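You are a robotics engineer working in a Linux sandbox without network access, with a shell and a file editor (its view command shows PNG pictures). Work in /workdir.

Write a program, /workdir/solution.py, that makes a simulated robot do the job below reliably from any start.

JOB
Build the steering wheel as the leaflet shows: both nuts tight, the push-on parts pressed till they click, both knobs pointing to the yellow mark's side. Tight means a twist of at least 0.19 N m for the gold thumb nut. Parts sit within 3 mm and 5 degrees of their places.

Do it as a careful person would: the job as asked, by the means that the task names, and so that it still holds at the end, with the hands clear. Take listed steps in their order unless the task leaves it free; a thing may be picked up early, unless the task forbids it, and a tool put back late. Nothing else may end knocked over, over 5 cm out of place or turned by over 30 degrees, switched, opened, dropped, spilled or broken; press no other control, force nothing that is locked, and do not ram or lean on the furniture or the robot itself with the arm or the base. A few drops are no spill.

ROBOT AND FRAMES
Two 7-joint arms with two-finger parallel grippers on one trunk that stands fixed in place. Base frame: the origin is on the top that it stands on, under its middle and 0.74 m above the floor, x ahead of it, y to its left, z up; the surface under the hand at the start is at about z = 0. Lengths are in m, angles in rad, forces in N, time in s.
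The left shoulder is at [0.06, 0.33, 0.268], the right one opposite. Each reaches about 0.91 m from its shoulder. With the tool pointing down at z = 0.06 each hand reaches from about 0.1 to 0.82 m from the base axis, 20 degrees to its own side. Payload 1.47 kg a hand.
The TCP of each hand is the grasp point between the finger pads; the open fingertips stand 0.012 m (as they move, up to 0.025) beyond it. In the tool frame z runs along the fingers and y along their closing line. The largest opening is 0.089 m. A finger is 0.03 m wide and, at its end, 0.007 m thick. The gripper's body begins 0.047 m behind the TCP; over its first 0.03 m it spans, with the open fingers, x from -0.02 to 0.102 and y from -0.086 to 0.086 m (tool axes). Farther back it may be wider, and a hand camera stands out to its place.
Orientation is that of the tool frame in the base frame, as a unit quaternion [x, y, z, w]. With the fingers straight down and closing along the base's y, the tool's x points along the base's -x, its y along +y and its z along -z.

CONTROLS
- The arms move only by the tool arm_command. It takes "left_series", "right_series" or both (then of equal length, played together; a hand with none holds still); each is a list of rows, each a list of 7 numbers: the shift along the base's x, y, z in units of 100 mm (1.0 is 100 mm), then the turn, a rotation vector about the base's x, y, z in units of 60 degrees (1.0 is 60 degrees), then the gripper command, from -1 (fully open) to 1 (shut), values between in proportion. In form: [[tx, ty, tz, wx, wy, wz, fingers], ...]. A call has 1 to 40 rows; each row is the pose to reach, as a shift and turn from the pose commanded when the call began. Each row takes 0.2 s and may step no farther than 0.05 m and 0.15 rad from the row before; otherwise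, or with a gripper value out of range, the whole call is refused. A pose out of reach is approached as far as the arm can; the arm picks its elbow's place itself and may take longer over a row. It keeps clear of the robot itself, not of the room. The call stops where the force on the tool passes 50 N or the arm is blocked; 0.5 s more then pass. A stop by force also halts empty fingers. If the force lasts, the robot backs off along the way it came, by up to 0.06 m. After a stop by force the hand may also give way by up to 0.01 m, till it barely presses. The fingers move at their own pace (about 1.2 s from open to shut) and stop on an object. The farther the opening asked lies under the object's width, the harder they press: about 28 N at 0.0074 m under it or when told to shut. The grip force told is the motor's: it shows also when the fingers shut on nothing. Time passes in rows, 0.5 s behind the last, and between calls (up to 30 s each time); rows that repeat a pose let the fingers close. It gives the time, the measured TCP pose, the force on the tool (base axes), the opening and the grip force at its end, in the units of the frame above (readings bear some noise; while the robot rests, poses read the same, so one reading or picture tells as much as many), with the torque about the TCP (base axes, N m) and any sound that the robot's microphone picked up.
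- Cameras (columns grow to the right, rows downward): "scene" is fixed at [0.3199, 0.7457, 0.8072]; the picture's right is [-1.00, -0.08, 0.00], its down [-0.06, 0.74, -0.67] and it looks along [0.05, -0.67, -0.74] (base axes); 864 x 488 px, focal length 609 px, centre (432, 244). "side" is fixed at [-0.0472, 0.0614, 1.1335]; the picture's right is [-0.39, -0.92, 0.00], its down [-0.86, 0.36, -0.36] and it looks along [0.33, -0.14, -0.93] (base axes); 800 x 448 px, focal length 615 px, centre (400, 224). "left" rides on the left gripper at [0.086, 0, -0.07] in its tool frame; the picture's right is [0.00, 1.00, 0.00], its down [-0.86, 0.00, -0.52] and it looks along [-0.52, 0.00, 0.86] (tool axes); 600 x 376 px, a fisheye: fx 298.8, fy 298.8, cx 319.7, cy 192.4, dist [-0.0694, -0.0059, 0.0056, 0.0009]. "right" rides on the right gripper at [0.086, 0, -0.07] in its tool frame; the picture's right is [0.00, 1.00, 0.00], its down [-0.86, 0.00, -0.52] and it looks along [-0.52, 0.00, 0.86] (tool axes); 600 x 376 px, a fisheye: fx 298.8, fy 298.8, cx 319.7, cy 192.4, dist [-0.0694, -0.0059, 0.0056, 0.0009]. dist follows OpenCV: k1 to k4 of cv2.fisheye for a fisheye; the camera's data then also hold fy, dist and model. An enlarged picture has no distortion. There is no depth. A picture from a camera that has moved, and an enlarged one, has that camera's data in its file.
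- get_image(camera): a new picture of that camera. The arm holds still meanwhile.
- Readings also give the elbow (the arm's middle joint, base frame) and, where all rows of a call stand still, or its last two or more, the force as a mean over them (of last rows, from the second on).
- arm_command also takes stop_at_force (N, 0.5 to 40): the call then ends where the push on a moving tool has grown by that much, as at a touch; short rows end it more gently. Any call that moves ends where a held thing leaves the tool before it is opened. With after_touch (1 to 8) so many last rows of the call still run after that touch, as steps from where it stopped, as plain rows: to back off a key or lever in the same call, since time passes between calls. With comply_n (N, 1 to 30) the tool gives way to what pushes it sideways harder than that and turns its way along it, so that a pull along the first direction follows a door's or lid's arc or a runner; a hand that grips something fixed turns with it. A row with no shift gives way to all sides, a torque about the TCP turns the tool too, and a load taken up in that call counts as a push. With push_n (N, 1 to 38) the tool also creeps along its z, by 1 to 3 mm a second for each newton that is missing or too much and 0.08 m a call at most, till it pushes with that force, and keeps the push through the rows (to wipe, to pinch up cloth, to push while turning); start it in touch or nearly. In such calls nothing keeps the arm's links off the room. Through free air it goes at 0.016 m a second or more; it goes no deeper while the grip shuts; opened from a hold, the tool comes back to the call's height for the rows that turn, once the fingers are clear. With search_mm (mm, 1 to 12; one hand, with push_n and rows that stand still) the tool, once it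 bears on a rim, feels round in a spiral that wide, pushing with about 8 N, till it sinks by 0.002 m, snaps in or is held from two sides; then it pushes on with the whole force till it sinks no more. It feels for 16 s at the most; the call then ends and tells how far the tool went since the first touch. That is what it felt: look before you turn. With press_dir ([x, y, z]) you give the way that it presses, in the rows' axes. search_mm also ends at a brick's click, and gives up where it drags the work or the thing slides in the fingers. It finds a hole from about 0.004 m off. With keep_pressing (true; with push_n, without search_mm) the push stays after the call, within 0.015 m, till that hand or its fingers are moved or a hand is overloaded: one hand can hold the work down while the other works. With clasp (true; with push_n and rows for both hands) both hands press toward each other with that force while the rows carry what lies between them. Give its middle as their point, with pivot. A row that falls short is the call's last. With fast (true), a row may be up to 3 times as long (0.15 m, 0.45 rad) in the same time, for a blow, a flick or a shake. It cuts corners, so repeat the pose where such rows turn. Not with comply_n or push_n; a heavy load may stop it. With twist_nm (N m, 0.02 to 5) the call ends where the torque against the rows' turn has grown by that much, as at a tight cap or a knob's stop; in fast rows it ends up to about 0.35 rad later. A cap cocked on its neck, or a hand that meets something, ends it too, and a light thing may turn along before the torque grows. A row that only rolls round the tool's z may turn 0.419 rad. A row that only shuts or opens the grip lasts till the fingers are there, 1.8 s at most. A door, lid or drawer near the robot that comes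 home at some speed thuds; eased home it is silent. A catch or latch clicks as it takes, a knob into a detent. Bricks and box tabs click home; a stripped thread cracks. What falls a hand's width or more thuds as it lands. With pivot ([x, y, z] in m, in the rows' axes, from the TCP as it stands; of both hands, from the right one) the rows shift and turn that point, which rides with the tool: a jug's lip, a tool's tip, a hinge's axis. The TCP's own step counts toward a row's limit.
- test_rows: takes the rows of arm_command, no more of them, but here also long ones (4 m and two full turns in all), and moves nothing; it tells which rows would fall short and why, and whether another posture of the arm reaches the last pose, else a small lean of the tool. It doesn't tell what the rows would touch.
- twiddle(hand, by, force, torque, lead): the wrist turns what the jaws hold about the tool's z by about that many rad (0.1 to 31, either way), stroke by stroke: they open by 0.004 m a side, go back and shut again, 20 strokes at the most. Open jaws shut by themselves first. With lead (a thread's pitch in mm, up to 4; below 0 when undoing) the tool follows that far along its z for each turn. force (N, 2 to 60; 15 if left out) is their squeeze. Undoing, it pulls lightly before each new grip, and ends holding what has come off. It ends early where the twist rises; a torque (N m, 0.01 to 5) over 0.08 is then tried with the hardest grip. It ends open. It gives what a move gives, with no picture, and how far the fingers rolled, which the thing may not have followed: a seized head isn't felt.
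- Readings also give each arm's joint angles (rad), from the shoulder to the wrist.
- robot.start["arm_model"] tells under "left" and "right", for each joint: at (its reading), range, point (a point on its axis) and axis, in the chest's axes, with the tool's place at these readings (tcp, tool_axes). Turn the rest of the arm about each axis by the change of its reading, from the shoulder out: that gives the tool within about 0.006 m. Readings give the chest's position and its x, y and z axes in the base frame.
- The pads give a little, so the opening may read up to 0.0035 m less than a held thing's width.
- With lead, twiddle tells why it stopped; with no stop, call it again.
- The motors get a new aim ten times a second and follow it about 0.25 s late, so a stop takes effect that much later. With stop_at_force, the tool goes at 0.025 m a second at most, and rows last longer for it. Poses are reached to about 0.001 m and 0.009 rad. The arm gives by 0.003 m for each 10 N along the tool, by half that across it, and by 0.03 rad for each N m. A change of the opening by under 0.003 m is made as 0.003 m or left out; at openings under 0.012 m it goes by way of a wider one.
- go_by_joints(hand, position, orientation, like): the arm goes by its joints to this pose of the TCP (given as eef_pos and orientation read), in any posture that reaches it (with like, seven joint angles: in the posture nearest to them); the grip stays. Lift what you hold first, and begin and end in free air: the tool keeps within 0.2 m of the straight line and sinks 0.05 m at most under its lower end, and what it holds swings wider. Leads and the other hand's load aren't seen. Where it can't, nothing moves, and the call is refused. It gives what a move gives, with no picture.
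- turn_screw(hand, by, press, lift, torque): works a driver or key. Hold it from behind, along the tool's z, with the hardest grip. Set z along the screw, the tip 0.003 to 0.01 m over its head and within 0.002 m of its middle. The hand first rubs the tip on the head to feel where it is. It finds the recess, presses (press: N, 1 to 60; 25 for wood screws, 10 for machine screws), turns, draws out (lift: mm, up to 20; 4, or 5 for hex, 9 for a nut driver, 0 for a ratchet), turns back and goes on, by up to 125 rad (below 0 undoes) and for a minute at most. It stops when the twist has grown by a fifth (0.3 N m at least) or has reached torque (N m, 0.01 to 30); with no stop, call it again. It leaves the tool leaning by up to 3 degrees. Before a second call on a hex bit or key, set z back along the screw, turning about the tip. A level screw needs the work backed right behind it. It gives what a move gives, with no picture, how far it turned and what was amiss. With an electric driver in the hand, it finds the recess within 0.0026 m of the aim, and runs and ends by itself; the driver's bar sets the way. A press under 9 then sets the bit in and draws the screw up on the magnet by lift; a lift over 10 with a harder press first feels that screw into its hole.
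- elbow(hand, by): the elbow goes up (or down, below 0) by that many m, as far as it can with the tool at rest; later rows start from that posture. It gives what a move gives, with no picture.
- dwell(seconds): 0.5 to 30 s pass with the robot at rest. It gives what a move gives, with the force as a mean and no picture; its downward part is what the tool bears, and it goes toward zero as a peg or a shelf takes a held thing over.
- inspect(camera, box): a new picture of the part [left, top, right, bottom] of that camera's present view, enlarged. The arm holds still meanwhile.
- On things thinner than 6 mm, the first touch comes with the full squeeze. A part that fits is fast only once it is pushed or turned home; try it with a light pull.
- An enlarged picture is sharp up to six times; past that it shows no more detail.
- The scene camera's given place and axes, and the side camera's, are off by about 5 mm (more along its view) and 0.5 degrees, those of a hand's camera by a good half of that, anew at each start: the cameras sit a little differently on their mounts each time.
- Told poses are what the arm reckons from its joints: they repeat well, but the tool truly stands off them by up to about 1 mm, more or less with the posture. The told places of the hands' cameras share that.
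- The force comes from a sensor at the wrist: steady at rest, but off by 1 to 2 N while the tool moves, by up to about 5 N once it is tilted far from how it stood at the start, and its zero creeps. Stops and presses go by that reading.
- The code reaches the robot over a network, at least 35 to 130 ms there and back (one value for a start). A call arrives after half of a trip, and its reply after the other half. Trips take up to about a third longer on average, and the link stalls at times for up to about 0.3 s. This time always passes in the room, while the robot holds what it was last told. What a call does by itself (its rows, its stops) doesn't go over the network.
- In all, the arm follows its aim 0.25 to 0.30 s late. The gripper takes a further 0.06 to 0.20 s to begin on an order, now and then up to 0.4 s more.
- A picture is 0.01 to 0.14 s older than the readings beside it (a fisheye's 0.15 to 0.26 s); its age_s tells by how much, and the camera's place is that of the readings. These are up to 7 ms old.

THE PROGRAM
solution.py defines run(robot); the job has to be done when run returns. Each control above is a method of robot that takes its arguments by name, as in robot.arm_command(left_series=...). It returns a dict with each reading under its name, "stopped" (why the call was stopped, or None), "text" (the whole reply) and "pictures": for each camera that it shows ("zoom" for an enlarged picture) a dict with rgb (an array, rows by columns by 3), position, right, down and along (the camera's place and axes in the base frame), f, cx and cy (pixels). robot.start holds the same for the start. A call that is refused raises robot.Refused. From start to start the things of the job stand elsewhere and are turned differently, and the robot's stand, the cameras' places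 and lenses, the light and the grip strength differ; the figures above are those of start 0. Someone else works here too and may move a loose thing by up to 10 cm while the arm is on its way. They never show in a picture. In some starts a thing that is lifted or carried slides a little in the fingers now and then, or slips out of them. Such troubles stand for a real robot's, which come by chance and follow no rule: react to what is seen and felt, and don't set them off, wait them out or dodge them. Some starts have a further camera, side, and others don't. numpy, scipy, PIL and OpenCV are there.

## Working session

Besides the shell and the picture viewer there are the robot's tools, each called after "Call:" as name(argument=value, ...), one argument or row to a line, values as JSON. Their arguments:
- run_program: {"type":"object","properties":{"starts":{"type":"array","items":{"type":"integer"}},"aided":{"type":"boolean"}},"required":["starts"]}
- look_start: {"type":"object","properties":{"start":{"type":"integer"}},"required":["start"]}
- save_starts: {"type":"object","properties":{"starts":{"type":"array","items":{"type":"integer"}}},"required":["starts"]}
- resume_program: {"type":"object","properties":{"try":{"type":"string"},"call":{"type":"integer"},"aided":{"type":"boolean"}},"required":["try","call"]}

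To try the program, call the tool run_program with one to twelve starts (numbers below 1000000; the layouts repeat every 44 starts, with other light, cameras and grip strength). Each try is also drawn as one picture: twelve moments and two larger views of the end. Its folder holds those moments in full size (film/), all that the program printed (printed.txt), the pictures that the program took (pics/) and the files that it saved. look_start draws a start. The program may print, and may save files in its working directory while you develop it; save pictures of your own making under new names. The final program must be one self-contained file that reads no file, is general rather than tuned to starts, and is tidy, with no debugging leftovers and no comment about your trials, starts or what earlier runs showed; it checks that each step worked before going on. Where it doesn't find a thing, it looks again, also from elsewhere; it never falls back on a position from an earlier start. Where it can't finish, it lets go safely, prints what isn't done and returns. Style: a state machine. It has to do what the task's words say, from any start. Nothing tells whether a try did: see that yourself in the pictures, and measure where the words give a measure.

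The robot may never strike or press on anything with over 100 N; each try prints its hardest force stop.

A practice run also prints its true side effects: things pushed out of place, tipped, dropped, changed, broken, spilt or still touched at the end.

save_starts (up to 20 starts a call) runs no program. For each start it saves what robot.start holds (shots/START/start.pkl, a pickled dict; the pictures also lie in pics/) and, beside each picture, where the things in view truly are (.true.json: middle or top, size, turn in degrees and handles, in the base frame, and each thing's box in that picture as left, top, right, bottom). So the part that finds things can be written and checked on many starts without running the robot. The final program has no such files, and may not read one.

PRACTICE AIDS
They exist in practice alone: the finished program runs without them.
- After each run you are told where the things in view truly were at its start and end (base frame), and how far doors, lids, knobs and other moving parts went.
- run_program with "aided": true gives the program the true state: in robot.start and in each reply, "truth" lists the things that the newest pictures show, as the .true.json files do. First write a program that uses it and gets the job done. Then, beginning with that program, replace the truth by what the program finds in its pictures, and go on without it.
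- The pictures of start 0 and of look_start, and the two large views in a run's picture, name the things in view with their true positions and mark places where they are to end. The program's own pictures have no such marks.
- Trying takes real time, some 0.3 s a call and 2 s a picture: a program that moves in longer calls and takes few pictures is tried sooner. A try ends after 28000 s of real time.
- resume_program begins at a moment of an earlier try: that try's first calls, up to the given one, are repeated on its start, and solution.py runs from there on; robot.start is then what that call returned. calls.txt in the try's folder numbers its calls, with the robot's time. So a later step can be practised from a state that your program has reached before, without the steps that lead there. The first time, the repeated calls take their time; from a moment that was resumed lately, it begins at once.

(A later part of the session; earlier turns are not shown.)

Call:
run_program(
  starts=[0,26,33,24],
  aided=true,
)

```text
start 0: the program ran to its end; ended at 63 s after 222 calls; force stops 0; side effects: none; picture: runs/021_start0/film.png
truly, at the start (base frame, m): green circuit board middle [0.413, 0.314, 0.006], turned 72.0 degrees; aluminium face plate middle [0.402, -0.335, 0.008], turned -35.0 degrees; dash display middle [0.185, 0.231, 0.01], turned 9.0 degrees; shift light bar middle [0.482, -0.043, 0.006], turned 89.0 degrees; gold thumb nut middle [0.298, 0.093, 0.008], turned 76.0 degrees; gold thumb nut middle [0.24, -0.334, 0.008], turned 11.0 degrees; orange knob middle [0.209, -0.484, 0.009], turned -69.0 degrees; purple knob middle [0.215, 0.16, 0.009], turned -30.0 degrees; red button cap middle [0.164, -0.377, 0.007], turned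 44.0 degrees; yellow button cap middle [0.375, -0.485, 0.007], turned 113.0 degrees; green button cap middle [0.271, -0.13, 0.007], turned 101.0 degrees; blue button cap middle [0.232, -0.116, 0.007], turned -101.0 degrees; red hand grip middle [0.57, 0.22, 0.01], turned 123.0 degrees; red hand grip middle [0.593, -0.371, 0.01], turned 0.0 degrees; carbon wheel plate middle [0.381, -0.07, 0.044], turned -90.0 degrees; leaflet middle [0.652, -0.074, 0.133], turned -89.0 degrees
truly, at the end (base frame, m): green circuit board middle [0.413, 0.314, 0.006], turned 72.0 degrees; aluminium face plate middle [0.402, -0.335, 0.008], turned -35.0 degrees; dash display middle [0.185, 0.231, 0.01], turned 9.0 degrees; shift light bar middle [0.482, -0.043, 0.006], turned 89.0 degrees; gold thumb nut middle [0.298, 0.093, 0.008], turned 76.0 degrees; gold thumb nut middle [0.24, -0.334, 0.008], turned 11.0 degrees; orange knob middle [0.209, -0.484, 0.009], turned -69.0 degrees; purple knob middle [0.215, 0.16, 0.009], turned -30.0 degrees; red button cap middle [0.164, -0.377, 0.007], turned 44.0 degrees; yellow button cap middle [0.375, -0.485, 0.007], turned 113.0 degrees; green button cap middle [0.271, -0.13, 0.007], turned 101.0 degrees; blue button cap middle [0.232, -0.116, 0.007], turned -101.0 degrees; red hand grip middle [0.57, 0.22, 0.01], turned 123.0 degrees; red hand grip middle [0.593, -0.371, 0.01], turned 0.0 degrees; carbon wheel plate middle [0.381, -0.07, 0.044], turned -90.0 degrees

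start 26: the program ran to its end; ended at 342 s after 156 calls; force stops 0; side effects: none; picture: runs/021_start26/film.png
truly, at the start (base frame, m): green circuit board middle [0.17, 0.089, 0.006], turned -6.0 degrees; aluminium face plate middle [0.453, -0.34, 0.008], turned -87.0 degrees; dash display middle [0.138, -0.079, 0.01], turned -154.0 degrees; shift light bar middle [0.333, 0.196, 0.006], turned 79.0 degrees; gold thumb nut middle [0.231, -0.246, 0.008], turned 13.0 degrees; gold thumb nut middle [0.249, -0.09, 0.008], turned 170.0 degrees; orange knob middle [0.308, -0.249, 0.009], turned 107.0 degrees; purple knob middle [0.48, -0.048, 0.009], turned 75.0 degrees; red button cap middle [0.412, -0.562, 0.007], turned 142.0 degrees; yellow button cap middle [0.151, -0.175, 0.007], turned -147.0 degrees; green button cap middle [0.415, -0.503, 0.007], turned -155.0 degrees; blue button cap middle [0.314, -0.475, 0.007], turned 71.0 degrees; red hand grip middle [0.408, 0.138, 0.01], turned 2.0 degrees; red hand grip middle [0.623, -0.435, 0.01], turned -65.0 degrees; carbon wheel plate middle [0.381, -0.07, 0.044], turned -90.0 degrees; leaflet middle [0.649, -0.128, 0.133], turned -88.0 degrees
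truly, at the end (base frame, m): green circuit board middle [0.17, 0.089, 0.006], turned -6.0 degrees; aluminium face plate middle [0.378, -0.07, 0.074], turned -93.0 degrees; dash display middle [0.138, -0.079, 0.01], turned -154.0 degrees; shift light bar middle [0.333, 0.196, 0.006], turned 79.0 degrees; gold thumb nut middle [0.231, -0.246, 0.008], turned 13.0 degrees; gold thumb nut middle [0.335, -0.134, 0.076], turned 114.0 degrees; orange knob middle [0.257, -0.173, 0.009], turned -109.0 degrees; purple knob middle [0.48, -0.048, 0.009], turned 75.0 degrees; red button cap middle [0.412, -0.562, 0.007], turned 142.0 degrees; yellow button cap middle [0.151, -0.175, 0.007], turned -147.0 degrees; green button cap middle [0.412, -0.129, 0.078], turned -98.0 degrees; blue button cap middle [0.314, -0.475, 0.007], turned 71.0 degrees; red hand grip middle [0.379, 0.037, 0.061], turned -92.0 degrees; red hand grip middle [0.623, -0.435, 0.01], turned -65.0 degrees; carbon wheel plate middle [0.381, -0.07, 0.044], turned -93.0 degrees; leaflet middle [0.649, -0.128, 0.133], turned -88.0 degrees

start 33: the program ran to its end; ended at 193 s after 134 calls; force stops 0; side effects: none; picture: runs/021_start33/film.png
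truly, at the start (base frame, m): green circuit board middle [0.42, 0.32, 0.006], turned 91.0 degrees; aluminium face plate middle [0.348, -0.292, 0.008], turned -115.0 degrees; dash display middle [0.25, -0.017, 0.01], turned 79.0 degrees; shift light bar middle [0.134, 0.025, 0.006], turned -86.0 degrees; gold thumb nut middle [0.168, -0.144, 0.008], turned -17.0 degrees; gold thumb nut middle [0.531, 0.039, 0.008], turned -145.0 degrees; orange knob middle [0.476, -0.143, 0.009], turned -98.0 degrees; purple knob middle [0.209, 0.469, 0.009], turned -121.0 degrees; red button cap middle [0.533, -0.215, 0.007], turned 133.0 degrees; yellow button cap middle [0.225, 0.103, 0.007], turned -140.0 degrees; green button cap middle [0.478, -0.087, 0.007], turned -58.0 degrees; blue button cap middle [0.535, 0.112, 0.007], turned 96.0 degrees; red hand grip middle [0.437, 0.513, 0.01], turned 83.0 degrees; red hand grip middle [0.548, -0.337, 0.01], turned 98.0 degrees; carbon wheel plate middle [0.382, 0.08, 0.044], turned -90.0 degrees; leaflet middle [0.676, 0.086, 0.133], turned -89.0 degrees
truly, at the end (base frame, m): green circuit board middle [0.378, 0.08, 0.056], turned -89.0 degrees; aluminium face plate middle [0.377, 0.079, 0.074], turned -89.0 degrees; dash display middle [0.39, 0.08, 0.062], turned -90.0 degrees; shift light bar middle [0.134, 0.025, 0.006], turned -86.0 degrees; gold thumb nut middle [0.168, -0.144, 0.008], turned -17.0 degrees; gold thumb nut middle [0.531, 0.039, 0.008], turned -145.0 degrees; orange knob middle [0.476, -0.143, 0.009], turned -98.0 degrees; purple knob middle [0.209, 0.469, 0.009], turned -121.0 degrees; red button cap middle [0.533, -0.215, 0.007], turned 133.0 degrees; yellow button cap middle [0.225, 0.103, 0.007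], turned -140.0 degrees; green button cap middle [0.478, -0.087, 0.007], turned -58.0 degrees; blue button cap middle [0.535, 0.112, 0.007], turned 96.0 degrees; red hand grip middle [0.377, 0.198, 0.056], turned -90.0 degrees; red hand grip middle [0.548, -0.337, 0.01], turned 98.0 degrees; carbon wheel plate middle [0.381, 0.08, 0.044], turned -90.0 degrees; leaflet middle [0.676, 0.086, 0.133], turned -89.0 degrees

start 24: the program ran to its end; ended at 291 s after 127 calls; force stops 1, the hardest at 50 N; side effects: none; picture: runs/021_start24/film.png
truly, at the start (base frame, m): green circuit board middle [0.426, 0.284, 0.006], turned -101.0 degrees; aluminium face plate middle [0.287, -0.252, 0.008], turned 12.0 degrees; dash display middle [0.363, 0.453, 0.01], turned -35.0 degrees; shift light bar middle [0.225, 0.436, 0.006], turned 10.0 degrees; gold thumb nut middle [0.26, 0.168, 0.008], turned -84.0 degrees; gold thumb nut middle [0.227, 0.065, 0.008], turned 84.0 degrees; orange knob middle [0.445, -0.423, 0.009], turned 28.0 degrees; purple knob middle [0.313, 0.348, 0.009], turned -31.0 degrees; red button cap middle [0.425, -0.199, 0.007], turned -134.0 degrees; yellow button cap middle [0.299, -0.373, 0.007], turned 27.0 degrees; green button cap middle [0.358, -0.361, 0.007], turned -153.0 degrees; blue button cap middle [0.183, -0.021, 0.007], turned 108.0 degrees; red hand grip middle [0.585, 0.336, 0.01], turned 16.0 degrees; red hand grip middle [0.592, -0.302, 0.01], turned -128.0 degrees; carbon wheel plate middle [0.382, 0.03, 0.044], turned -90.0 degrees; leaflet middle [0.651, 0.014, 0.133], turned -96.0 degrees
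truly, at the end (base frame, m): green circuit board middle [0.426, 0.284, 0.006], turned -101.0 degrees; aluminium face plate middle [0.378, 0.029, 0.074], turned -88.0 degrees; dash display middle [0.363, 0.453, 0.01], turned -35.0 degrees; shift light bar middle [0.225, 0.436, 0.006], turned 10.0 degrees; gold thumb nut middle [0.26, 0.168, 0.008], turned -84.0 degrees; gold thumb nut middle [0.336, 0.094, 0.077], turned 101.0 degrees; orange knob middle [0.445, -0.423, 0.009], turned 28.0 degrees; purple knob middle [0.346, -0.007, 0.08], turned -98.0 degrees; red button cap middle [0.425, -0.199, 0.007], turned -134.0 degrees; yellow button cap middle [0.38, -0.029, 0.078], turned 85.0 degrees; green button cap middle [0.358, -0.361, 0.007], turned -153.0 degrees; blue button cap middle [0.183, -0.021, 0.007], turned 108.0 degrees; red hand grip middle [0.585, 0.336, 0.01], turned 16.0 degrees; red hand grip middle [0.592, -0.302, 0.01], turned -128.0 degrees; carbon wheel plate middle [0.381, 0.03, 0.044], turned -88.0 degrees; leaflet middle [0.651, 0.014, 0.133], turned -96.0 degrees
```

```bash
cd /workdir; cat runs/021_start26/log.txt | sed 's/; the commanded pose.*//; s/ M \[[^]]*\]//; s/stopped in row/ST/; s/the force on the tool changed by as much as was asked/touch/' | grep -v elbow | cut -c1-420
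```

```text
park t=5.9 l [0.3205, 0.3299, 0.3601] [ -0.2   0.2 -60.1] e [ 0.5 -0.1  0.1] F [0.0, -0.1, -0.1] gap 0.0887 0.0 q7 2.072
   dt 5.9 dq 4.55 [-0.   -0.73  0.    2.28  0.    1.59  2.09] [-0.04, -0.726, 0.024, 2.274, 0.017, 1.599, 2.072]
park t=11.7 r [0.3196, -0.3305, 0.3599] [-0.1 -0.2 60.1] e [-0.4 -0.5 -0.1] F [0.0, 0.0, -0.1] gap 0.0887 0.1 q7 2.068
   dt 5.8 dq 4.50 [ 0.   -0.73  0.    2.28 -0.    1.59  2.09] [-0.045, -0.735, 0.026, 2.281, 0.017, 1.592, 2.068]
===== face
gj t=21.7 r [0.4201, -0.3416, 0.1698] [ -0.1   0.3 -87.2] e [ 0.1  0.1 -0.2] F [-0.2, 0.0, 0.3] gap 0.0397 0.1 q7 -1.644
   dt 4.9 dq 3.71 [-0.03 -0.29  0.    2.52 -0.    0.92 -1.66] [-0.003, -0.291, -0.028, 2.517, -0.009, 0.922, -1.644]
touch t=25.7 r [0.42, -0.3416, 0.0281] [ -0.1   0.3 -87.2] e [-0.   0.1  0.2] F [-0.2, -0.1, 0.1] gap 0.0397 0.1 q7 -1.658
grip t=27.0 r [0.4199, -0.3416, 0.0281] [ -0.1   0.3 -87.2] e [-0.1  0.1  0.2] F [-0.1, -0.3, 0.1] gap 0.0261 27.9 q7 -1.658
carry t=32.8 r [0.3959, -0.251, 0.1224] [ 0.  0. 32.] e [ 0.4  0.2 -0.5] F [0.3, -0.4, -1.3] gap 0.0261 27.9 q7 -3.056
carry t=34.7 r [0.3865, -0.2183, 0.1229] [ 0.  -0.1 73.6] e [ 15.6 -57.7  -0. ] F [-0.1, 0.1, -1.4] gap 0.0261 27.3 q7 -3.065 right hand out of reach, approached as far as the arm can: row 6 (row 6: joint 2, 7 at its end (1 is at the shoulder); short by 0.004 m and 0.105 rad)
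carry t=39.5 r [0.3463, -0.0701, 0.1235] [  0.5   0.1 -90.2] e [-0.  -0.1  0.6] F [-0.3, -0.2, -1.2] gap 0.0261 28.1 q7 0.079
move t=40.3 r [0.3462, -0.0702, 0.1081] [  0.3   0.1 -90.1] e [-0.1 -0.2  0.2] F [0.0, -0.3, -1.3] gap 0.0261 28.2 q7 0.077
   truth [0.379, -0.07, 0.088] -89.0 0 [0.08, 0.096]
touch t=43.0 r [0.346, -0.0706, 0.1026] [  0.3   0.1 -90.1] e [-0.3 -0.6 10.7] F [-0.2, 0.0, -1.3] gap 0.0261 28.0 q7 0.077 ST 5 (right hand): touch
   truth [0.379, -0.071, 0.082] -89.0 1 [0.073, 0.091]
push5 t=46.8 r [0.3451, -0.0703, 0.0945] [  0.3   0.1 -89.6] e [-0.9  0.3 -8.1] F [0.0, -0.5, 0.6] gap 0.0261 27.9 q7 0.07 the right tool went since the first touch: [-0.001, 0.0002, -0.0075] ST 2 (right hand): it sank and bears again, or is held from two sides
   truth [0.378, -0.07, 0.074] -89.0 0 [0.066, 0.082]
grip t=47.7 r [0.3451, -0.0703, 0.0944] [  0.3   0.1 -89.6] e [ 0.   0.  -0.1] F [0.0, -0.1, 0.1] gap 0.0351 0.1 q7 0.07
move t=48.7 r [0.3449, -0.0706, 0.155] [  0.4   0.3 -89.5] e [-0.2 -0.3  0.5] F [0.0, 0.1, -0.2] gap 0.0351 0.1 q7 0.056
   truth [0.378, -0.07, 0.074] -89.0 0 [0.066, 0.082]
===== nut
gj t=54.1 r [0.2487, -0.09, 0.1696] [  0.1   0.  -60.2] e [-0.3  0.  -0.4] F [-0.1, -0.2, 0.4] gap 0.04 0.1 q7 -1.189
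   dt 2.4 dq 1.50 [ 0.9  -0.5   0.    2.69  0.    0.96 -1.19] [0.897, -0.506, 0.009, 2.69, 0.003, 0.956, -1.189]
touch t=58.4 r [0.2492, -0.0901, 0.0321] [  0.1  -0.1 -60.2] e [ 0.2 -0.1 -0.3] F [0.2, 0.0, 0.1] gap 0.04 0.1 q7 -1.187
grip t=59.7 r [0.2492, -0.0901, 0.0322] [  0.1  -0.1 -60.2] e [ 0.2 -0.1 -0.2] F [0.0, -0.2, 0.2] gap 0.0232 28.2 q7 -1.187
carry t=63.3 r [0.3397, -0.1362, 0.127] [ -0.   -0.  -90.2] e [ 0.4 -0.2 -0.4] F [-0.1, -0.2, -0.4] gap 0.0232 28.0 q7 -0.942
move t=64.1 r [0.3389, -0.1361, 0.1125] [  0.1   0.1 -90. ] e [-0.4 -0.1  0.1] F [-0.2, 0.0, -0.2] gap 0.0232 27.7 q7 -0.946
   truth [0.339, -0.136, 0.088] 140.0 0 [0.08, 0.096]
touch t=66.7 r [0.3387, -0.1361, 0.1069] [ -0.4   0.1 -90. ] e [-0.6 -0.1 10.5] F [-0.2, -0.1, 0.1] gap 0.0223 27.6 q7 -0.949 ST 4 (right hand): touch
   truth [0.339, -0.136, 0.081] 128.0 0 [0.074, 0.089]
push5 t=72.4 r [0.3381, -0.1368, 0.1067] [  0.6   0.3 -90.6] e [-0.6 -0.7 -0.2] F [-0.2, 0.5, 0.3] gap 0.022 28.1 q7 -0.941 the right tool went since the first touch: [-0.0006, -0.0005, -0.0002] ST 2 (right hand): it sank and bears again, or is held from two sides
   truth [0.338, -0.137, 0.081] 126.0 0 [0.074, 0.089]
twiddle t=136.0 r [0.3371, -0.1368, 0.1028] [-0.7 -0.7 48.7] e [-1.   0.  -3.9] F [-0.2, -0.1, -0.1] gap 0.0345 0.0 q7 2.721 fingers rolled: 19.548 strokes: 7
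   truth [0.338, -0.136, 0.078] 85.0 0 [0.071, 0.086]
twiddle t=203.0 r [0.3356, -0.1349, 0.0986] [ -0.6   0.4 141. ] e [-1.5  1.9 -4.2] F [0.0, 0.2, -0.2] gap 0.0339 0.0 q7 1.15 fingers rolled: 11.781 strokes: 7 stopped: the twist at the wrist rose to the torque asked for
   truth [0.336, -0.135, 0.077] 115.0 0 [0.069, 0.084]
grip t=205.2 r [0.3353, -0.1353, 0.0982] [ -0.6   0.6 141. ] e [-0.3 -0.4 -0.4] F [-1.2, -1.5, -0.9] gap 0.0397 0.1 q7 1.152
move t=206.2 r [0.3351, -0.1347, 0.159] [ -0.9   0.3 141. ] e [-0.5  0.2  0.4] F [0.1, -0.2, -0.2] gap 0.04 0.0 q7 1.11
   truth [0.336, -0.135, 0.077] 115.0 0 [0.069, 0.084]
===== orange
gj t=210.2 r [0.3081, -0.2498, 0.1701] [  0.    0.1 107. ] e [ 0.1 -0.8  0.1] F [-0.1, -0.3, -0.1] gap 0.04 0.1 q7 1.585
   dt 1.4 dq 0.48 [ 0.32 -0.7   0.    2.81  0.    1.03  1.59] [0.309, -0.702, 0.003, 2.81, 0.003, 1.035, 1.585]
touch t=214.3 r [0.3079, -0.2489, 0.0309] [  0.1   0.  106.8] e [-0.1  0.1  0.5] F [0.0, 0.1, 0.0] gap 0.04 0.1 q7 1.576
grip t=215.7 r [0.3078, -0.2489, 0.0309] [  0.1   0.  106.8] e [-0.2  0.1  0.5] F [0.1, 0.2, -0.1] gap 0.0 22.5 q7 1.576
move t=218.1 r [0.3067, -0.2496, 0.1998] [  0.   -0.1 106.9] e [-0.9 -0.3 -0.2] F [-0.5, 0.4, -0.5] gap 0.0 22.9 q7 1.578
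   truth orange knob [0.267, -0.198, 0.009] 107.0 0 [0.0, 0.018]
gj t=221.3 r [0.2669, -0.1977, 0.1699] [ -0.1   0.1 107. ] e [-0.1  0.3 -0.1] F [0.2, -0.1, -0.1] gap 0.04 0.2 q7 1.82
   dt 1.0 dq 0.24 [ 0.57 -0.78  0.    2.85 -0.    1.07  1.84] [0.532, -0.777, 0.037, 2.85, 0.028, 1.068, 1.82]
touch t=225.5 r [0.2663, -0.1982, 0.03] [  0.1   0.  106.8] e [-0.7 -0.2 -0.4] F [-0.1, 0.0, -0.1] gap 0.04 0.0 q7 1.803
grip t=226.9 r [0.2663, -0.1982, 0.0301] [  0.1   0.  106.8] e [-0.7 -0.2 -0.3] F [0.2, -0.1, -0.1] gap 0.02 28.3 q7 1.803
carry t=232.2 r [0.3071, -0.1515, 0.1251] [-0.1  0.   8.7] e [ 0.4  0.  -0.3] F [0.1, 0.0, 0.0] gap 0.02 27.5 q7 3.058
carry t=233.6 r [0.3148, -0.1419, 0.1252] [  0.    0.  -12.4] e [-31.5 -36.9  -0.2] F [-0.1, 0.2, -0.2] gap 0.02 27.8 q7 3.063 right hand out of reach, approached as far as the arm can: row 4 (row 4: the arm would meet the robot's body; short by 0.006 m and 0.157 rad)
move t=234.6 r [0.3341, -0.1189, 0.1172] [ -0.1  -0.1 -12.4] e [-12.2 -13.9   4.8] F [0.0, 0.1, -0.2] gap 0.02 27.9 q7 3.063 right hand out of reach, approached as far as the arm can: row 2 (row 2: the arm would meet the robot's body; short by 0.003 m and 0.0 rad)
   truth [0.334, -0.119, 0.096] -12.0 0 [0.087, 0.105]
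touch t=237.0 r [0.334, -0.1192, 0.114] [  0.   -0.1 -12.4] e [-0.1 -0.3 12.8] F [-0.2, -0.1, 0.4] gap 0.02 28.2 q7 3.063 ST 4 (right hand): touch
   truth [0.334, -0.119, 0.093] -12.0 0 [0.084, 0.102]
push8 t=251.6 r [0.3327, -0.1178, 0.114] [ -0.5   0.  -11.4] e [-1.3  1.4  0. ] F [-0.1, 0.1, 0.2] gap 0.02 27.5 q7 3.044 right hand out of reach, approached as far as the arm can: row 2 (row 2: the arm would meet the robot's body; short by 0.0 m and 0.0 rad) the right tool went since the first touch: [-0.0012, 0.0013, 0.0] the right forearm leant on something, up to 8 N stops so far: 1 ST 2 (right hand): the arm was
   truth [0.333, -0.118, 0.093] -11.0 1 [0.084, 0.102]
push15 t=252.8 r [0.3328, -0.1177, 0.114] [ -0.6  -0.1 -11.3] e [0.1 0.1 0. ] F [-5.1, -1.9, 16.2] gap 0.02 27.7 q7 3.047 stops so far: 1
   truth [0.333, -0.117, 0.093] -11.0 1 [0.084, 0.102]
push22 t=254.0 r [0.3329, -0.1175, 0.1138] [ -0.6  -0.2 -11.4] e [ 0.1  0.2 -0.2] F [-6.8, -2.7, 22.7] gap 0.02 27.8 q7 3.049 stops so far: 1
   truth [0.333, -0.117, 0.093] -11.0 1 [0.084, 0.102]
push30 t=255.1 r [0.3331, -0.1174, 0.1137] [ -0.6  -0.2 -11.4] e [ 0.2  0.1 -0.1] F [-8.8, -4.0, 30.1] gap 0.02 27.6 q7 3.056 stops so far: 1
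   truth [0.333, -0.117, 0.093] -12.0 2 [0.083, 0.102]
push38 t=256.3 r [0.3332, -0.1173, 0.1136] [ -0.6  -0.2 -11.4] e [ 0.1  0.1 -0.1] F [-10.2, -3.3, 38.6] gap 0.02 27.6 q7 3.054 stops so far: 1
   truth [0.333, -0.117, 0.093] -12.0 2 [0.083, 0.102]
grip t=259.1 r [0.3334, -0.1171, 0.1137] [ -0.6  -0.2 -11.4] e [0.2 0.2 0.1] F [-0.4, 0.5, 0.0] gap 0.0287 0.5 q7 3.056 stops so far: 1
move t=260.1 r [0.3328, -0.1178, 0.137] [ -0.3   0.2 -11.4] e [ -0.4  -0.5 -36.6] F [-0.1, 0.3, 0.0] gap 0.0287 0.1 q7 3.058 right hand out of reach, approached as far as the arm can: row 2 (row 2: the arm would meet the robot's body; short by 0.02 m and 0.0 rad) stops so far: 1
   truth [0.257, -0.173, 0.009] -109.0 180 [0.0, 0.018]
===== green button
gj t=266.4 r [0.4147, -0.5039, 0.1693] [  0.3   0.  120. ] e [-0.3 -0.9 -0.7] F [-0.5, 0.0, -0.2] gap 0.0397 0.0 q7 0.586 stops so far: 1
   dt 3.5 dq 2.47 [-0.45 -0.17  0.    2.41  0.    0.91  0.59] [-0.476, -0.171, 0.019, 2.403, 0.005, 0.915, 0.586]
touch t=270.4 r [0.4151, -0.5034, 0.0284] [  0.3   0.1 120.1] e [ 0.1 -0.4  0. ] F [0.2, 0.0, -0.1] gap 0.0397 0.2 q7 0.6 stops so far: 1
grip t=271.8 r [0.4151, -0.5034, 0.0285] [  0.3   0.1 120.1] e [ 0.1 -0.4  0.1] F [0.1, -0.1, 0.3] gap 0.0188 28.3 q7 0.6 stops so far: 1
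carry t=274.9 r [0.4151, -0.3277, 0.0584] [  0.2   0.2 180. ] e [-0.   0.3  0. ] F [-0.3, -0.2, -0.1] gap 0.0188 27.9 q7 -0.002 stops so far: 1
carry t=278.3 r [0.4156, -0.1279, 0.1233] [ -0.2  -0.2 179.9] e [ 0.3  0.1 -0.1] F [0.0, 0.0, 0.1] gap 0.0188 27.6 q7 0.489 stops so far: 1
move t=279.1 r [0.4147, -0.1283, 0.1102] [ -0.2  -0.2 179.9] e [-0.6 -0.3 -0.2] F [0.0, 0.0, 0.1] gap 0.0188 28.2 q7 0.504 stops so far: 1
   truth [0.414, -0.128, 0.088] -95.0 0 [0.082, 0.095]
touch t=281.7 r [0.4148, -0.1281, 0.1056] [ -0.2  -0.2 179.9] e [-0.5 -0.1 11.2] F [0.3, -0.1, 0.8] gap 0.0188 28.2 q7 0.511 stops so far: 1 ST 5 (right hand): touch
   truth [0.415, -0.128, 0.084] -95.0 0 [0.077, 0.09]
push8 t=293.0 r [0.4113, -0.13, 0.1009] [   1.6    0.5 -180. ] e [-3.5 -1.9 -4.7] F [0.7, 0.5, 1.2] gap 0.0188 28.4 q7 0.508 the right tool went since the first touch: [-0.0041, -0.0019, -0.0045] stops so far: 1 ST 2 (right hand): it sank and bears again, or is held from two sides
   truth [0.411, -0.13, 0.079] -96.0 4 [0.072, 0.086]
push15 t=294.2 r [0.4121, -0.1294, 0.1002] [   1.6    0.5 -179.9] e [ 0.8  0.6 -0.7] F [-6.4, -3.1, 16.5] gap 0.0188 28.5 q7 0.513 stops so far: 1
   truth [0.412, -0.129, 0.079] -97.0 1 [0.072, 0.085]
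push22 t=295.3 r [0.4121, -0.1294, 0.0987] [   1.8    0.5 -179.8] e [ 0.   0.  -1.5] F [-8.2, -3.1, 20.7] gap 0.0188 27.3 q7 0.513 heard: snap stops so far: 1
   truth [0.412, -0.129, 0.078] -98.0 1 [0.071, 0.084]
grip t=298.0 r [0.412, -0.1295, 0.0987] [   2.     0.7 -179.9] e [-0.1 -0.1  0. ] F [-0.2, 0.1, -0.1] gap 0.0281 0.1 q7 0.515 stops so far: 1
move t=299.1 r [0.4113, -0.13, 0.1506] [   2.     0.7 -179.9] e [-0.8 -0.6 -8.1] F [0.2, 0.0, -0.4] gap 0.0281 0.1 q7 0.452 stops so far: 1
   truth [0.412, -0.129, 0.078] -98.0 0 [0.071, 0.084]
park t=303.8 r [0.3202, -0.3301, 0.3606] [-0.1 -0.2 59.8] e [ 0.2 -0.1  0.6] F [0.1, -0.1, 0.0] gap 0.0281 0.1 q7 2.077 stops so far: 1
   dt 2.6 dq 1.66 [ 0.   -0.73  0.    2.28 -0.    1.59  2.09] [-0.038, -0.735, 0.023, 2.278, 0.017, 1.593, 2.077]
===== grip
gj t=307.1 l [0.4073, 0.1375, 0.1698] [  0.3   0.1 -87.7] e [-0.7 -0.5 -0.2] F [0.1, 0.1, 0.0] gap 0.0447 0.0 q7 2.114 stops so far: 1
   dt 1.7 dq 0.69 [ 0.5  -0.17  0.    2.4   0.    0.91  2.11] [0.473, -0.168, 0.035, 2.398, 0.002, 0.911, 2.114]
touch t=311.1 l [0.408, 0.1379, 0.0278] [  0.1   0.  -87.7] e [ 0.  -0.1 -0.6] F [0.4, 0.1, -0.2] gap 0.0447 0.1 q7 2.133 stops so far: 1
grip t=312.4 l [0.4078, 0.1381, 0.0282] [  0.1   0.  -87.7] e [-0.2  0.1 -0.2] F [0.3, 0.1, -0.1] gap 0.0281 28.2 q7 2.133 stops so far: 1
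carry t=317.6 l [0.3793, 0.0469, 0.1237] [   0.2    0.4 -180. ] e [ 0.  -0.6  0.3] F [0.5, 0.2, -0.4] gap 0.0281 27.4 q7 0.731 stops so far: 1
move t=318.6 l [0.3795, 0.0476, 0.0879] [   0.2    0.4 -179.9] e [ 0.2  0.1 -0.5] F [0.3, 0.2, -0.5] gap 0.0287 27.7 q7 0.747 stops so far: 1
   truth [0.379, 0.048, 0.07] -90.0 0 [0.06, 0.08]
touch t=321.3 l [0.3795, 0.0472, 0.0821] [   0.2    0.4 -179.9] e [ 0.2 -0.3  9.7] F [-0.3, 0.5, 0.7] gap 0.0287 27.7 q7 0.75 stops so far: 1 ST 5 (left hand): touch
   truth [0.379, 0.048, 0.064] -90.0 0 [0.054, 0.074]
push8 t=331.6 l [0.379, 0.039, 0.0823] [ -0.4   0.2 177.8] e [-0.5 -8.2  0.2] F [2.8, -0.1, 5.5] gap 0.0287 27.8 q7 0.724 the left tool went since the first touch: [-0.0009, -0.0079, -0.0002] stops so far: 1
   truth [0.379, 0.039, 0.064] -92.0 0 [0.054, 0.074]
push15 t=332.8 l [0.379, 0.039, 0.0821] [ -0.5   0.  177.6] e [ 0.   0.  -0.2] F [-0.9, 4.3, 14.6] gap 0.0287 27.7 q7 0.726 stops so far: 1
   truth [0.379, 0.039, 0.064] -92.0 0 [0.054, 0.074]
push22 t=334.0 l [0.379, 0.039, 0.082] [ -0.7   0.  177.6] e [ 0.   0.  -0.1] F [-3.8, 6.5, 22.8] gap 0.0287 28.2 q7 0.728 stops so far: 1
   truth [0.379, 0.039, 0.064] -92.0 0 [0.054, 0.074]
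push30 t=335.2 l [0.379, 0.0389, 0.0819] [ -0.9   0.  177.6] e [ 0.  -0.1 -0.1] F [-7.4, 8.9, 30.4] gap 0.0287 27.9 q7 0.73 stops so far: 1
   truth [0.379, 0.039, 0.064] -92.0 0 [0.054, 0.074]
push38 t=336.3 l [0.3791, 0.0389, 0.0815] [ -0.9   0.2 177.5] e [ 0.1  0.  -0.4] F [-10.4, 12.4, 39.6] gap 0.0287 28.1 q7 0.726 stops so far: 1
   truth [0.379, 0.039, 0.064] -92.0 1 [0.054, 0.074]
grip t=339.5 l [0.3792, 0.0408, 0.0809] [ -0.7   0.  177.6] e [ 0.1  1.9 -0.6] F [0.9, 3.5, 0.0] gap 0.038 0.1 q7 0.726 stops so far: 1
move t=340.4 l [0.3763, 0.0397, 0.1232] [ -0.2  -0.2 177.6] e [ -2.8   0.8 -18.3] F [0.4, 0.3, -0.2] gap 0.038 0.0 q7 0.709 stops so far: 1
   truth [0.379, 0.037, 0.061] -92.0 25 [0.046, 0.076]
```

```bash
cd /workdir && ls && cat base.py && cat kin.py && cat mk.sh
```

```text
ba.py
base.py
delta_l.pkl
delta_r.pkl
kin.py
leaf.py
lib0.py
m_face.py
m_small.py
m_wheel.py
mk.sh
mont.py
pics
rect.py
runs
shots
solution.py
start0
v
wheel_fit.pkl
import numpy as np, cv2, time, pickle
from scipy.spatial.transform import Rotation as Rot
np.set_printoptions(suppress=True,linewidth=200)
DOWN=np.diag([-1.,1,-1])
def Rz(a): return Rot.from_rotvec([0,0,a]).as_matrix()
def down(yaw=0,pitch=0): return Rz(yaw)@Rot.from_rotvec([0,pitch,0]).as_matrix()@DOWN
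def project(p,X):
    X=np.atleast_2d(np.array(X,float))-p['position']
    c=np.stack([X@p['right'],X@p['down'],X@p['along']],1)
    if p.get('model')=='fisheye':
        r=np.hypot(c[:,0],c[:,1]); th=np.arctan2(r,c[:,2]); k=p['dist']
        d=th*(1+k[0]*th**2+k[1]*th**4+k[2]*th**6+k[3]*th**8)/np.maximum(r,1e-9)
        return np.stack([p['cx']+p['f']*d*c[:,0],p['cy']+p['fy']*d*c[:,1]],1)
    return np.stack([p['cx']+p['f']*c[:,0]/c[:,2],p['cy']+p['f']*c[:,1]/c[:,2]],1)
CAMR=np.array([[0,1,0],[-0.855,0,-0.5185],[-0.5185,0,0.855]]); CAMP=np.array([0.086,0,-0.07])
class B:
    def __init__(s,robot):
        s.r=robot; s.last=robot.start; s.g={h:1-2*robot.start[h+'_finger_gap']/0.0888 for h in('left','right')}
        for h in s.g:
            s.g[h]=float(np.clip(s.g[h],-1,1))
            if robot.start[h+'_gripper_force']>3: s.g[h]=1
        s.cmd={h:(s.pos(h),s.R(h)) for h in s.g}
        s.log=open('log.txt','w')
    def p(s,*a): print(*a,file=s.log,flush=True)
    def pos(s,h): return np.array(s.last[h+'_eef_pos'])
    def R(s,h): return Rot.from_quat(s.last[h+'_orientation']).as_matrix()
    def sync(s,h): s.cmd[h]=(s.pos(h),s.R(h))
    def say(s,h,tag=''):
        l=s.last
        s.p(tag,'t=%.1f'%l['clock'],h[0],l[h+'_eef_pos'],np.round(Rot.from_matrix(s.R(h)@DOWN.T).as_rotvec(degrees=True),1),'e',np.round((s.pos(h)-s.cmd[h][0])*1e3,1),'F',l[h+'_force'],'M',l[h+'_moment'],'gap',l[h+'_finger_gap'],l[h+'_gripper_force'],'q7',l[h+'_joint angles'][6],*[x for x in l['text'].split('\n') if not x.startswith(('left_','right_','clock','chest','left joints','right joints'))])
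    def move(s,h,p=None,R=None,g=None,step=0.045,hold=0,quiet=False,tag='move',n=None,**kw):
        p0,R0=s.cmd[h]
        p=p0 if p is None else np.array(p,float); R=R0 if R is None else R
        if g is not None: s.g[h]=g
        w=Rot.from_matrix(R@R0.T).as_rotvec(); d=p-p0
        n=n or int(max(1,np.ceil(np.linalg.norm(d)/step),np.ceil(np.linalg.norm(w)/0.14)))
        rows=[[*(d*10*k/n),*(w/(np.pi/3)*k/n),s.g[h]] for k in range(1,n+1)]
        rows+=[rows[-1]]*hold
        s.last=s.r.arm_command(**{h+'_series':[[float(x) for x in r] for r in rows]},**kw)
        s.cmd[h]=(p,R)
        if not quiet or s.last['stopped']: s.say(h,tag)
        if s.last['stopped'] or np.linalg.norm(s.pos(h)-p)>0.008 or 'push_n' in kw: s.sync(h)
        return s.last
    def rel(s,h,d,**kw): return s.move(h,s.cmd[h][0]+np.array(d),**kw)
    def grip(s,h,gap,**kw):
        return s.move(h,g=float(np.clip(1-2*gap/0.0888,-1,1)),tag='grip',**kw)
    def save(s,name,p,h=None):
        p=dict(p); p['state']={k:v for k,v in s.last.items() if k not in('pictures','text')}; p['hand']=h
        cv2.imwrite(name+'.png',p['rgb'][...,::-1]); pickle.dump(p,open(name+'.pkl','wb'))
    def pic(s,c,name):
        r=s.r.get_image(camera=c); p=r['pictures'][c]; s.save(name,p,c); return p
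    def zoom(s,c,box,name):
        r=s.r.inspect(camera=c,box=[int(b) for b in box]); p=r['pictures']['zoom']; s.save(name,p,c); return p
    def cam(s,h):
        if h in('scene','side'): return s.r.start['pictures'][h]
        R=s.R(h); A=CAMR@R.T
        return dict(position=s.pos(h)+R@CAMP,right=A[0],down=A[1],along=A[2],f=298.8,fy=298.8,cx=319.7,cy=192.4,dist=[-0.0694,-0.0059,0.0056,0.0009],model='fisheye')
    def zat(s,h,X,half,name):
        u,v=project(s.cam(h),X)[0]; W,H=(600,376) if h in s.g else s.cam(h)['rgb'].shape[1::-1]
        u=np.clip(u,half,W-half); v=np.clip(v,half,H-half)
        return s.zoom(h,[u-half,v-half,u+half,v+half],name)
    def aim(s,h,X,dist,yaw,pitch,**kw):
        R=down(yaw,pitch); a=np.array([-0.35,0,0.937])
        return s.move(h,np.array(X)-R@a*dist-R@CAMP,R,hold=2,**kw)
    def truth(s,name=''):
        for t in s.last['truth']:
            if name in t['name']: s.p('   truth',t['name'],t['centre'],t['yaw'],t['tilt'],t['foot_top_z'])
    def T(s,name,k=0):
        for t in s.last.get('truth',[]): s.tr.setdefault(t['name'],[]); 
        L=[t for t in s.last['truth'] if name in t['name']]
        return L[k]
    tr={}
    def yaw(s,h):
        y=s.cmd[h][1][:,1]; return np.degrees(np.arctan2(-y[0],y[1]))
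    def go(s,h,p,yaw=None,**kw):
        y0=s.yaw(h); yaw=y0 if yaw is None else yaw; p0,R0=s.cmd[h]; p=np.array(p,float)
        d=(yaw-y0+180)%360-180
        if abs(d)>20:
            for d in(d,d-np.sign(d)*360):
                rows=[[*((p-p0)*10*k/8),*(Rot.from_matrix(down(np.radians(y0+d*k/8))@R0.T).as_rotvec()/(np.pi/3)),s.g[h]] for k in range(1,9)]
                t=s.r.test_rows(**{h+'_series':[[float(x) for x in r] for r in rows]})['text']
                if 'every row' in t: break
                s.p('test',d,t[:300])
        n=int(max(1,np.ceil(abs(d)/150)))
        for k in range(1,n+1): r=s.move(h,p0+(p-p0)*k/n,down(np.radians(y0+d*k/n)),**kw)
        return r
    def touch(s,h,dz,f=3,step=0.002,**kw): return s.rel(h,[0,0,-dz],step=step,stop_at_force=f,tag='touch',**kw)
    def push(s,h,f,n=5,**kw): return s.move(h,n=n,push_n=f,tag='push%g'%f,**kw)
    def see(s,h,X,half,name):
        s.move(h,n=2,quiet=True); return s.zat(h,X,half,name)
W0=np.array([0.3793,-0.0701,0]); WR=Rz(np.radians(-90))
def W(x,y,z): return W0+WR@np.array([x,y,z])*1e-3
def L(c,yaw,x,y,z): return np.array([c[0],c[1],0])+Rz(np.radians(yaw))@np.array([x,y,z])*1e-3

def find(b,name,near=None):
    Ls=[t for t in b.last['truth'] if name in t['name']]
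    if near is not None: Ls.sort(key=lambda t:np.linalg.norm(np.array(t['centre'][:2])-near[:2]))
    return Ls[0]
def tip(yaw,pitch,P,reach=0.0215):
    R=down(np.radians(yaw),np.radians(pitch)); return np.array(P)-R[:,2]*reach,R
def fetch(b,h,name,loc,z,open_,yawf,near=None):
    """aided pick with retry; z = fingertip height"""
    reach={0.03:0.0243,0.04:0.0245,0.07:0.0215,0.045:0.0243}[open_]
    for k in range(3):
        b.pic('side','_'); b.move(h,n=1,quiet=True)
        t=find(b,name,near); c=t['centre']; y=t['yaw']; yaw=yawf(y); b.grip(h,open_,quiet=True)
        b.go(h,L(c,y,*loc,115),yaw,quiet=True); b.go(h,L(c,y,*loc,z+reach*1e3+15),yaw,quiet=True); b.touch(h,0.015,step=0.004); b.grip(h,0)
        b.rel(h,[0,0,0.03],step=0.015,quiet=True)
        if b.last[h+'_finger_gap']>0.008: return yaw-y,z+reach*1e3
def Tm(R=np.eye(3),p=(0,0,0)):
    M=np.eye(4); M[:3,:3]=R; M[:3,3]=p; return M
class Kin:
    def __init__(s,start,h):
        m=start['arm_model'][h]; C=np.array(start['chest axes']).T; o=np.array(start['chest position'])
        s.at=np.array(m['at']); s.ax=np.array(m['axis'])@C.T; s.ax/=np.linalg.norm(s.ax,axis=1)[:,None]; s.pt=np.array(m['point'])@C.T+o; s.rng=np.array(m['range'])
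        s.tool=Tm(Rot.from_quat(start[h+'_orientation']).as_matrix(),start[h+'_eef_pos'])
    def fk(s,q):
        Rs=Rot.from_rotvec(s.ax*(q-s.at)[:,None]).as_matrix(); M=np.eye(4); A=[];P=[]
        for R,a,p in zip(Rs,s.ax,s.pt):
            A.append(M[:3,:3]@a); P.append(M[:3,:3]@p+M[:3,3]); M=M@Tm(R,p-R@p)
        return M@s.tool,np.array(A),np.array(P)
    def ik(s,p,R,sw=0):
        w=p-R[:,2]*0.25-s.pt[0]; az=np.arctan2(w[1],w[0]); yaw=np.arctan2(-R[0,1],R[1,1])
        q=np.array([-az,0,sw,1.8,0,1.3,(yaw-az)%(2*np.pi)-np.pi]); free=[0,1,3,4,5,6]
        for _ in range(40):
            M,A,P=s.fk(q); e=np.r_[p-M[:3,3],0.3*Rot.from_matrix(R@M[:3,:3].T).as_rotvec()]
            if np.linalg.norm(e)<1e-4: break
            J=np.c_[np.cross(A,M[:3,3]-P),0.3*A][free].T; d=np.linalg.solve(J.T@J+1e-4*np.eye(6),J.T@e); q[free]+=d*min(1,0.4/abs(d).max())
        q[6]=(q[6]+np.pi)%(2*np.pi)-np.pi
        return q,np.linalg.norm(e)<1e-3,np.minimum(q-s.rng[:,0],s.rng[:,1]-q).min()
def gj(b,h,p,R,sw=0,tag='gj'):
    q,ok,m=b.K[h].ik(np.array(p,float),R,sw); t=b.last['clock']; q0=b.last[h+'_joint angles']
    try: b.last=b.r.go_by_joints(hand=h,position=[float(x) for x in p],orientation=[float(x) for x in Rot.from_matrix(R).as_quat()],like=[float(x) for x in np.clip(q,*b.K[h].rng.T)])
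    except b.r.Refused as e: b.p(tag,'refused',np.round(p,3),ok,np.round(q,2),e); return False
    b.cmd[h]=(np.array(p,float),R); b.say(h,tag); b.p('   dt %.1f dq %.2f'%(b.last['clock']-t,abs(np.array(q0)-b.last[h+'_joint angles']).max()),np.round(q,2),b.last[h+'_joint angles']); return True
def azi(h,p): return np.degrees(np.arctan2(p[1]-(0.33 if h=='left' else -0.33),p[0]-0.06))
def carry(b,h,p,yaw,step=0.03):
    p0=b.cmd[h][0]; y0=b.yaw(h); a0=azi(h,p0); a1=azi(h,p)
    r0=np.degrees(b.last[h+'_joint angles'][6])+180; r0=r0+((y0-a0)-r0+180)%360-180; d=(yaw-a1)%360-r0+a1-a0
    n=int(max(1,np.ceil(abs(d)/150)))
    for k in range(1,n+1):
        r=b.move(h,p0+(np.array(p)-p0)*k/n,down(np.radians(y0+d*k/n)),step=step,tag='carry'); b.p('   elbow',r[h+'_elbow'],r[h+'_joint angles'])
        if r['stopped']: return False
    return True
#!/bin/bash
cat /workdir/base.py - > /workdir/solution.py
```

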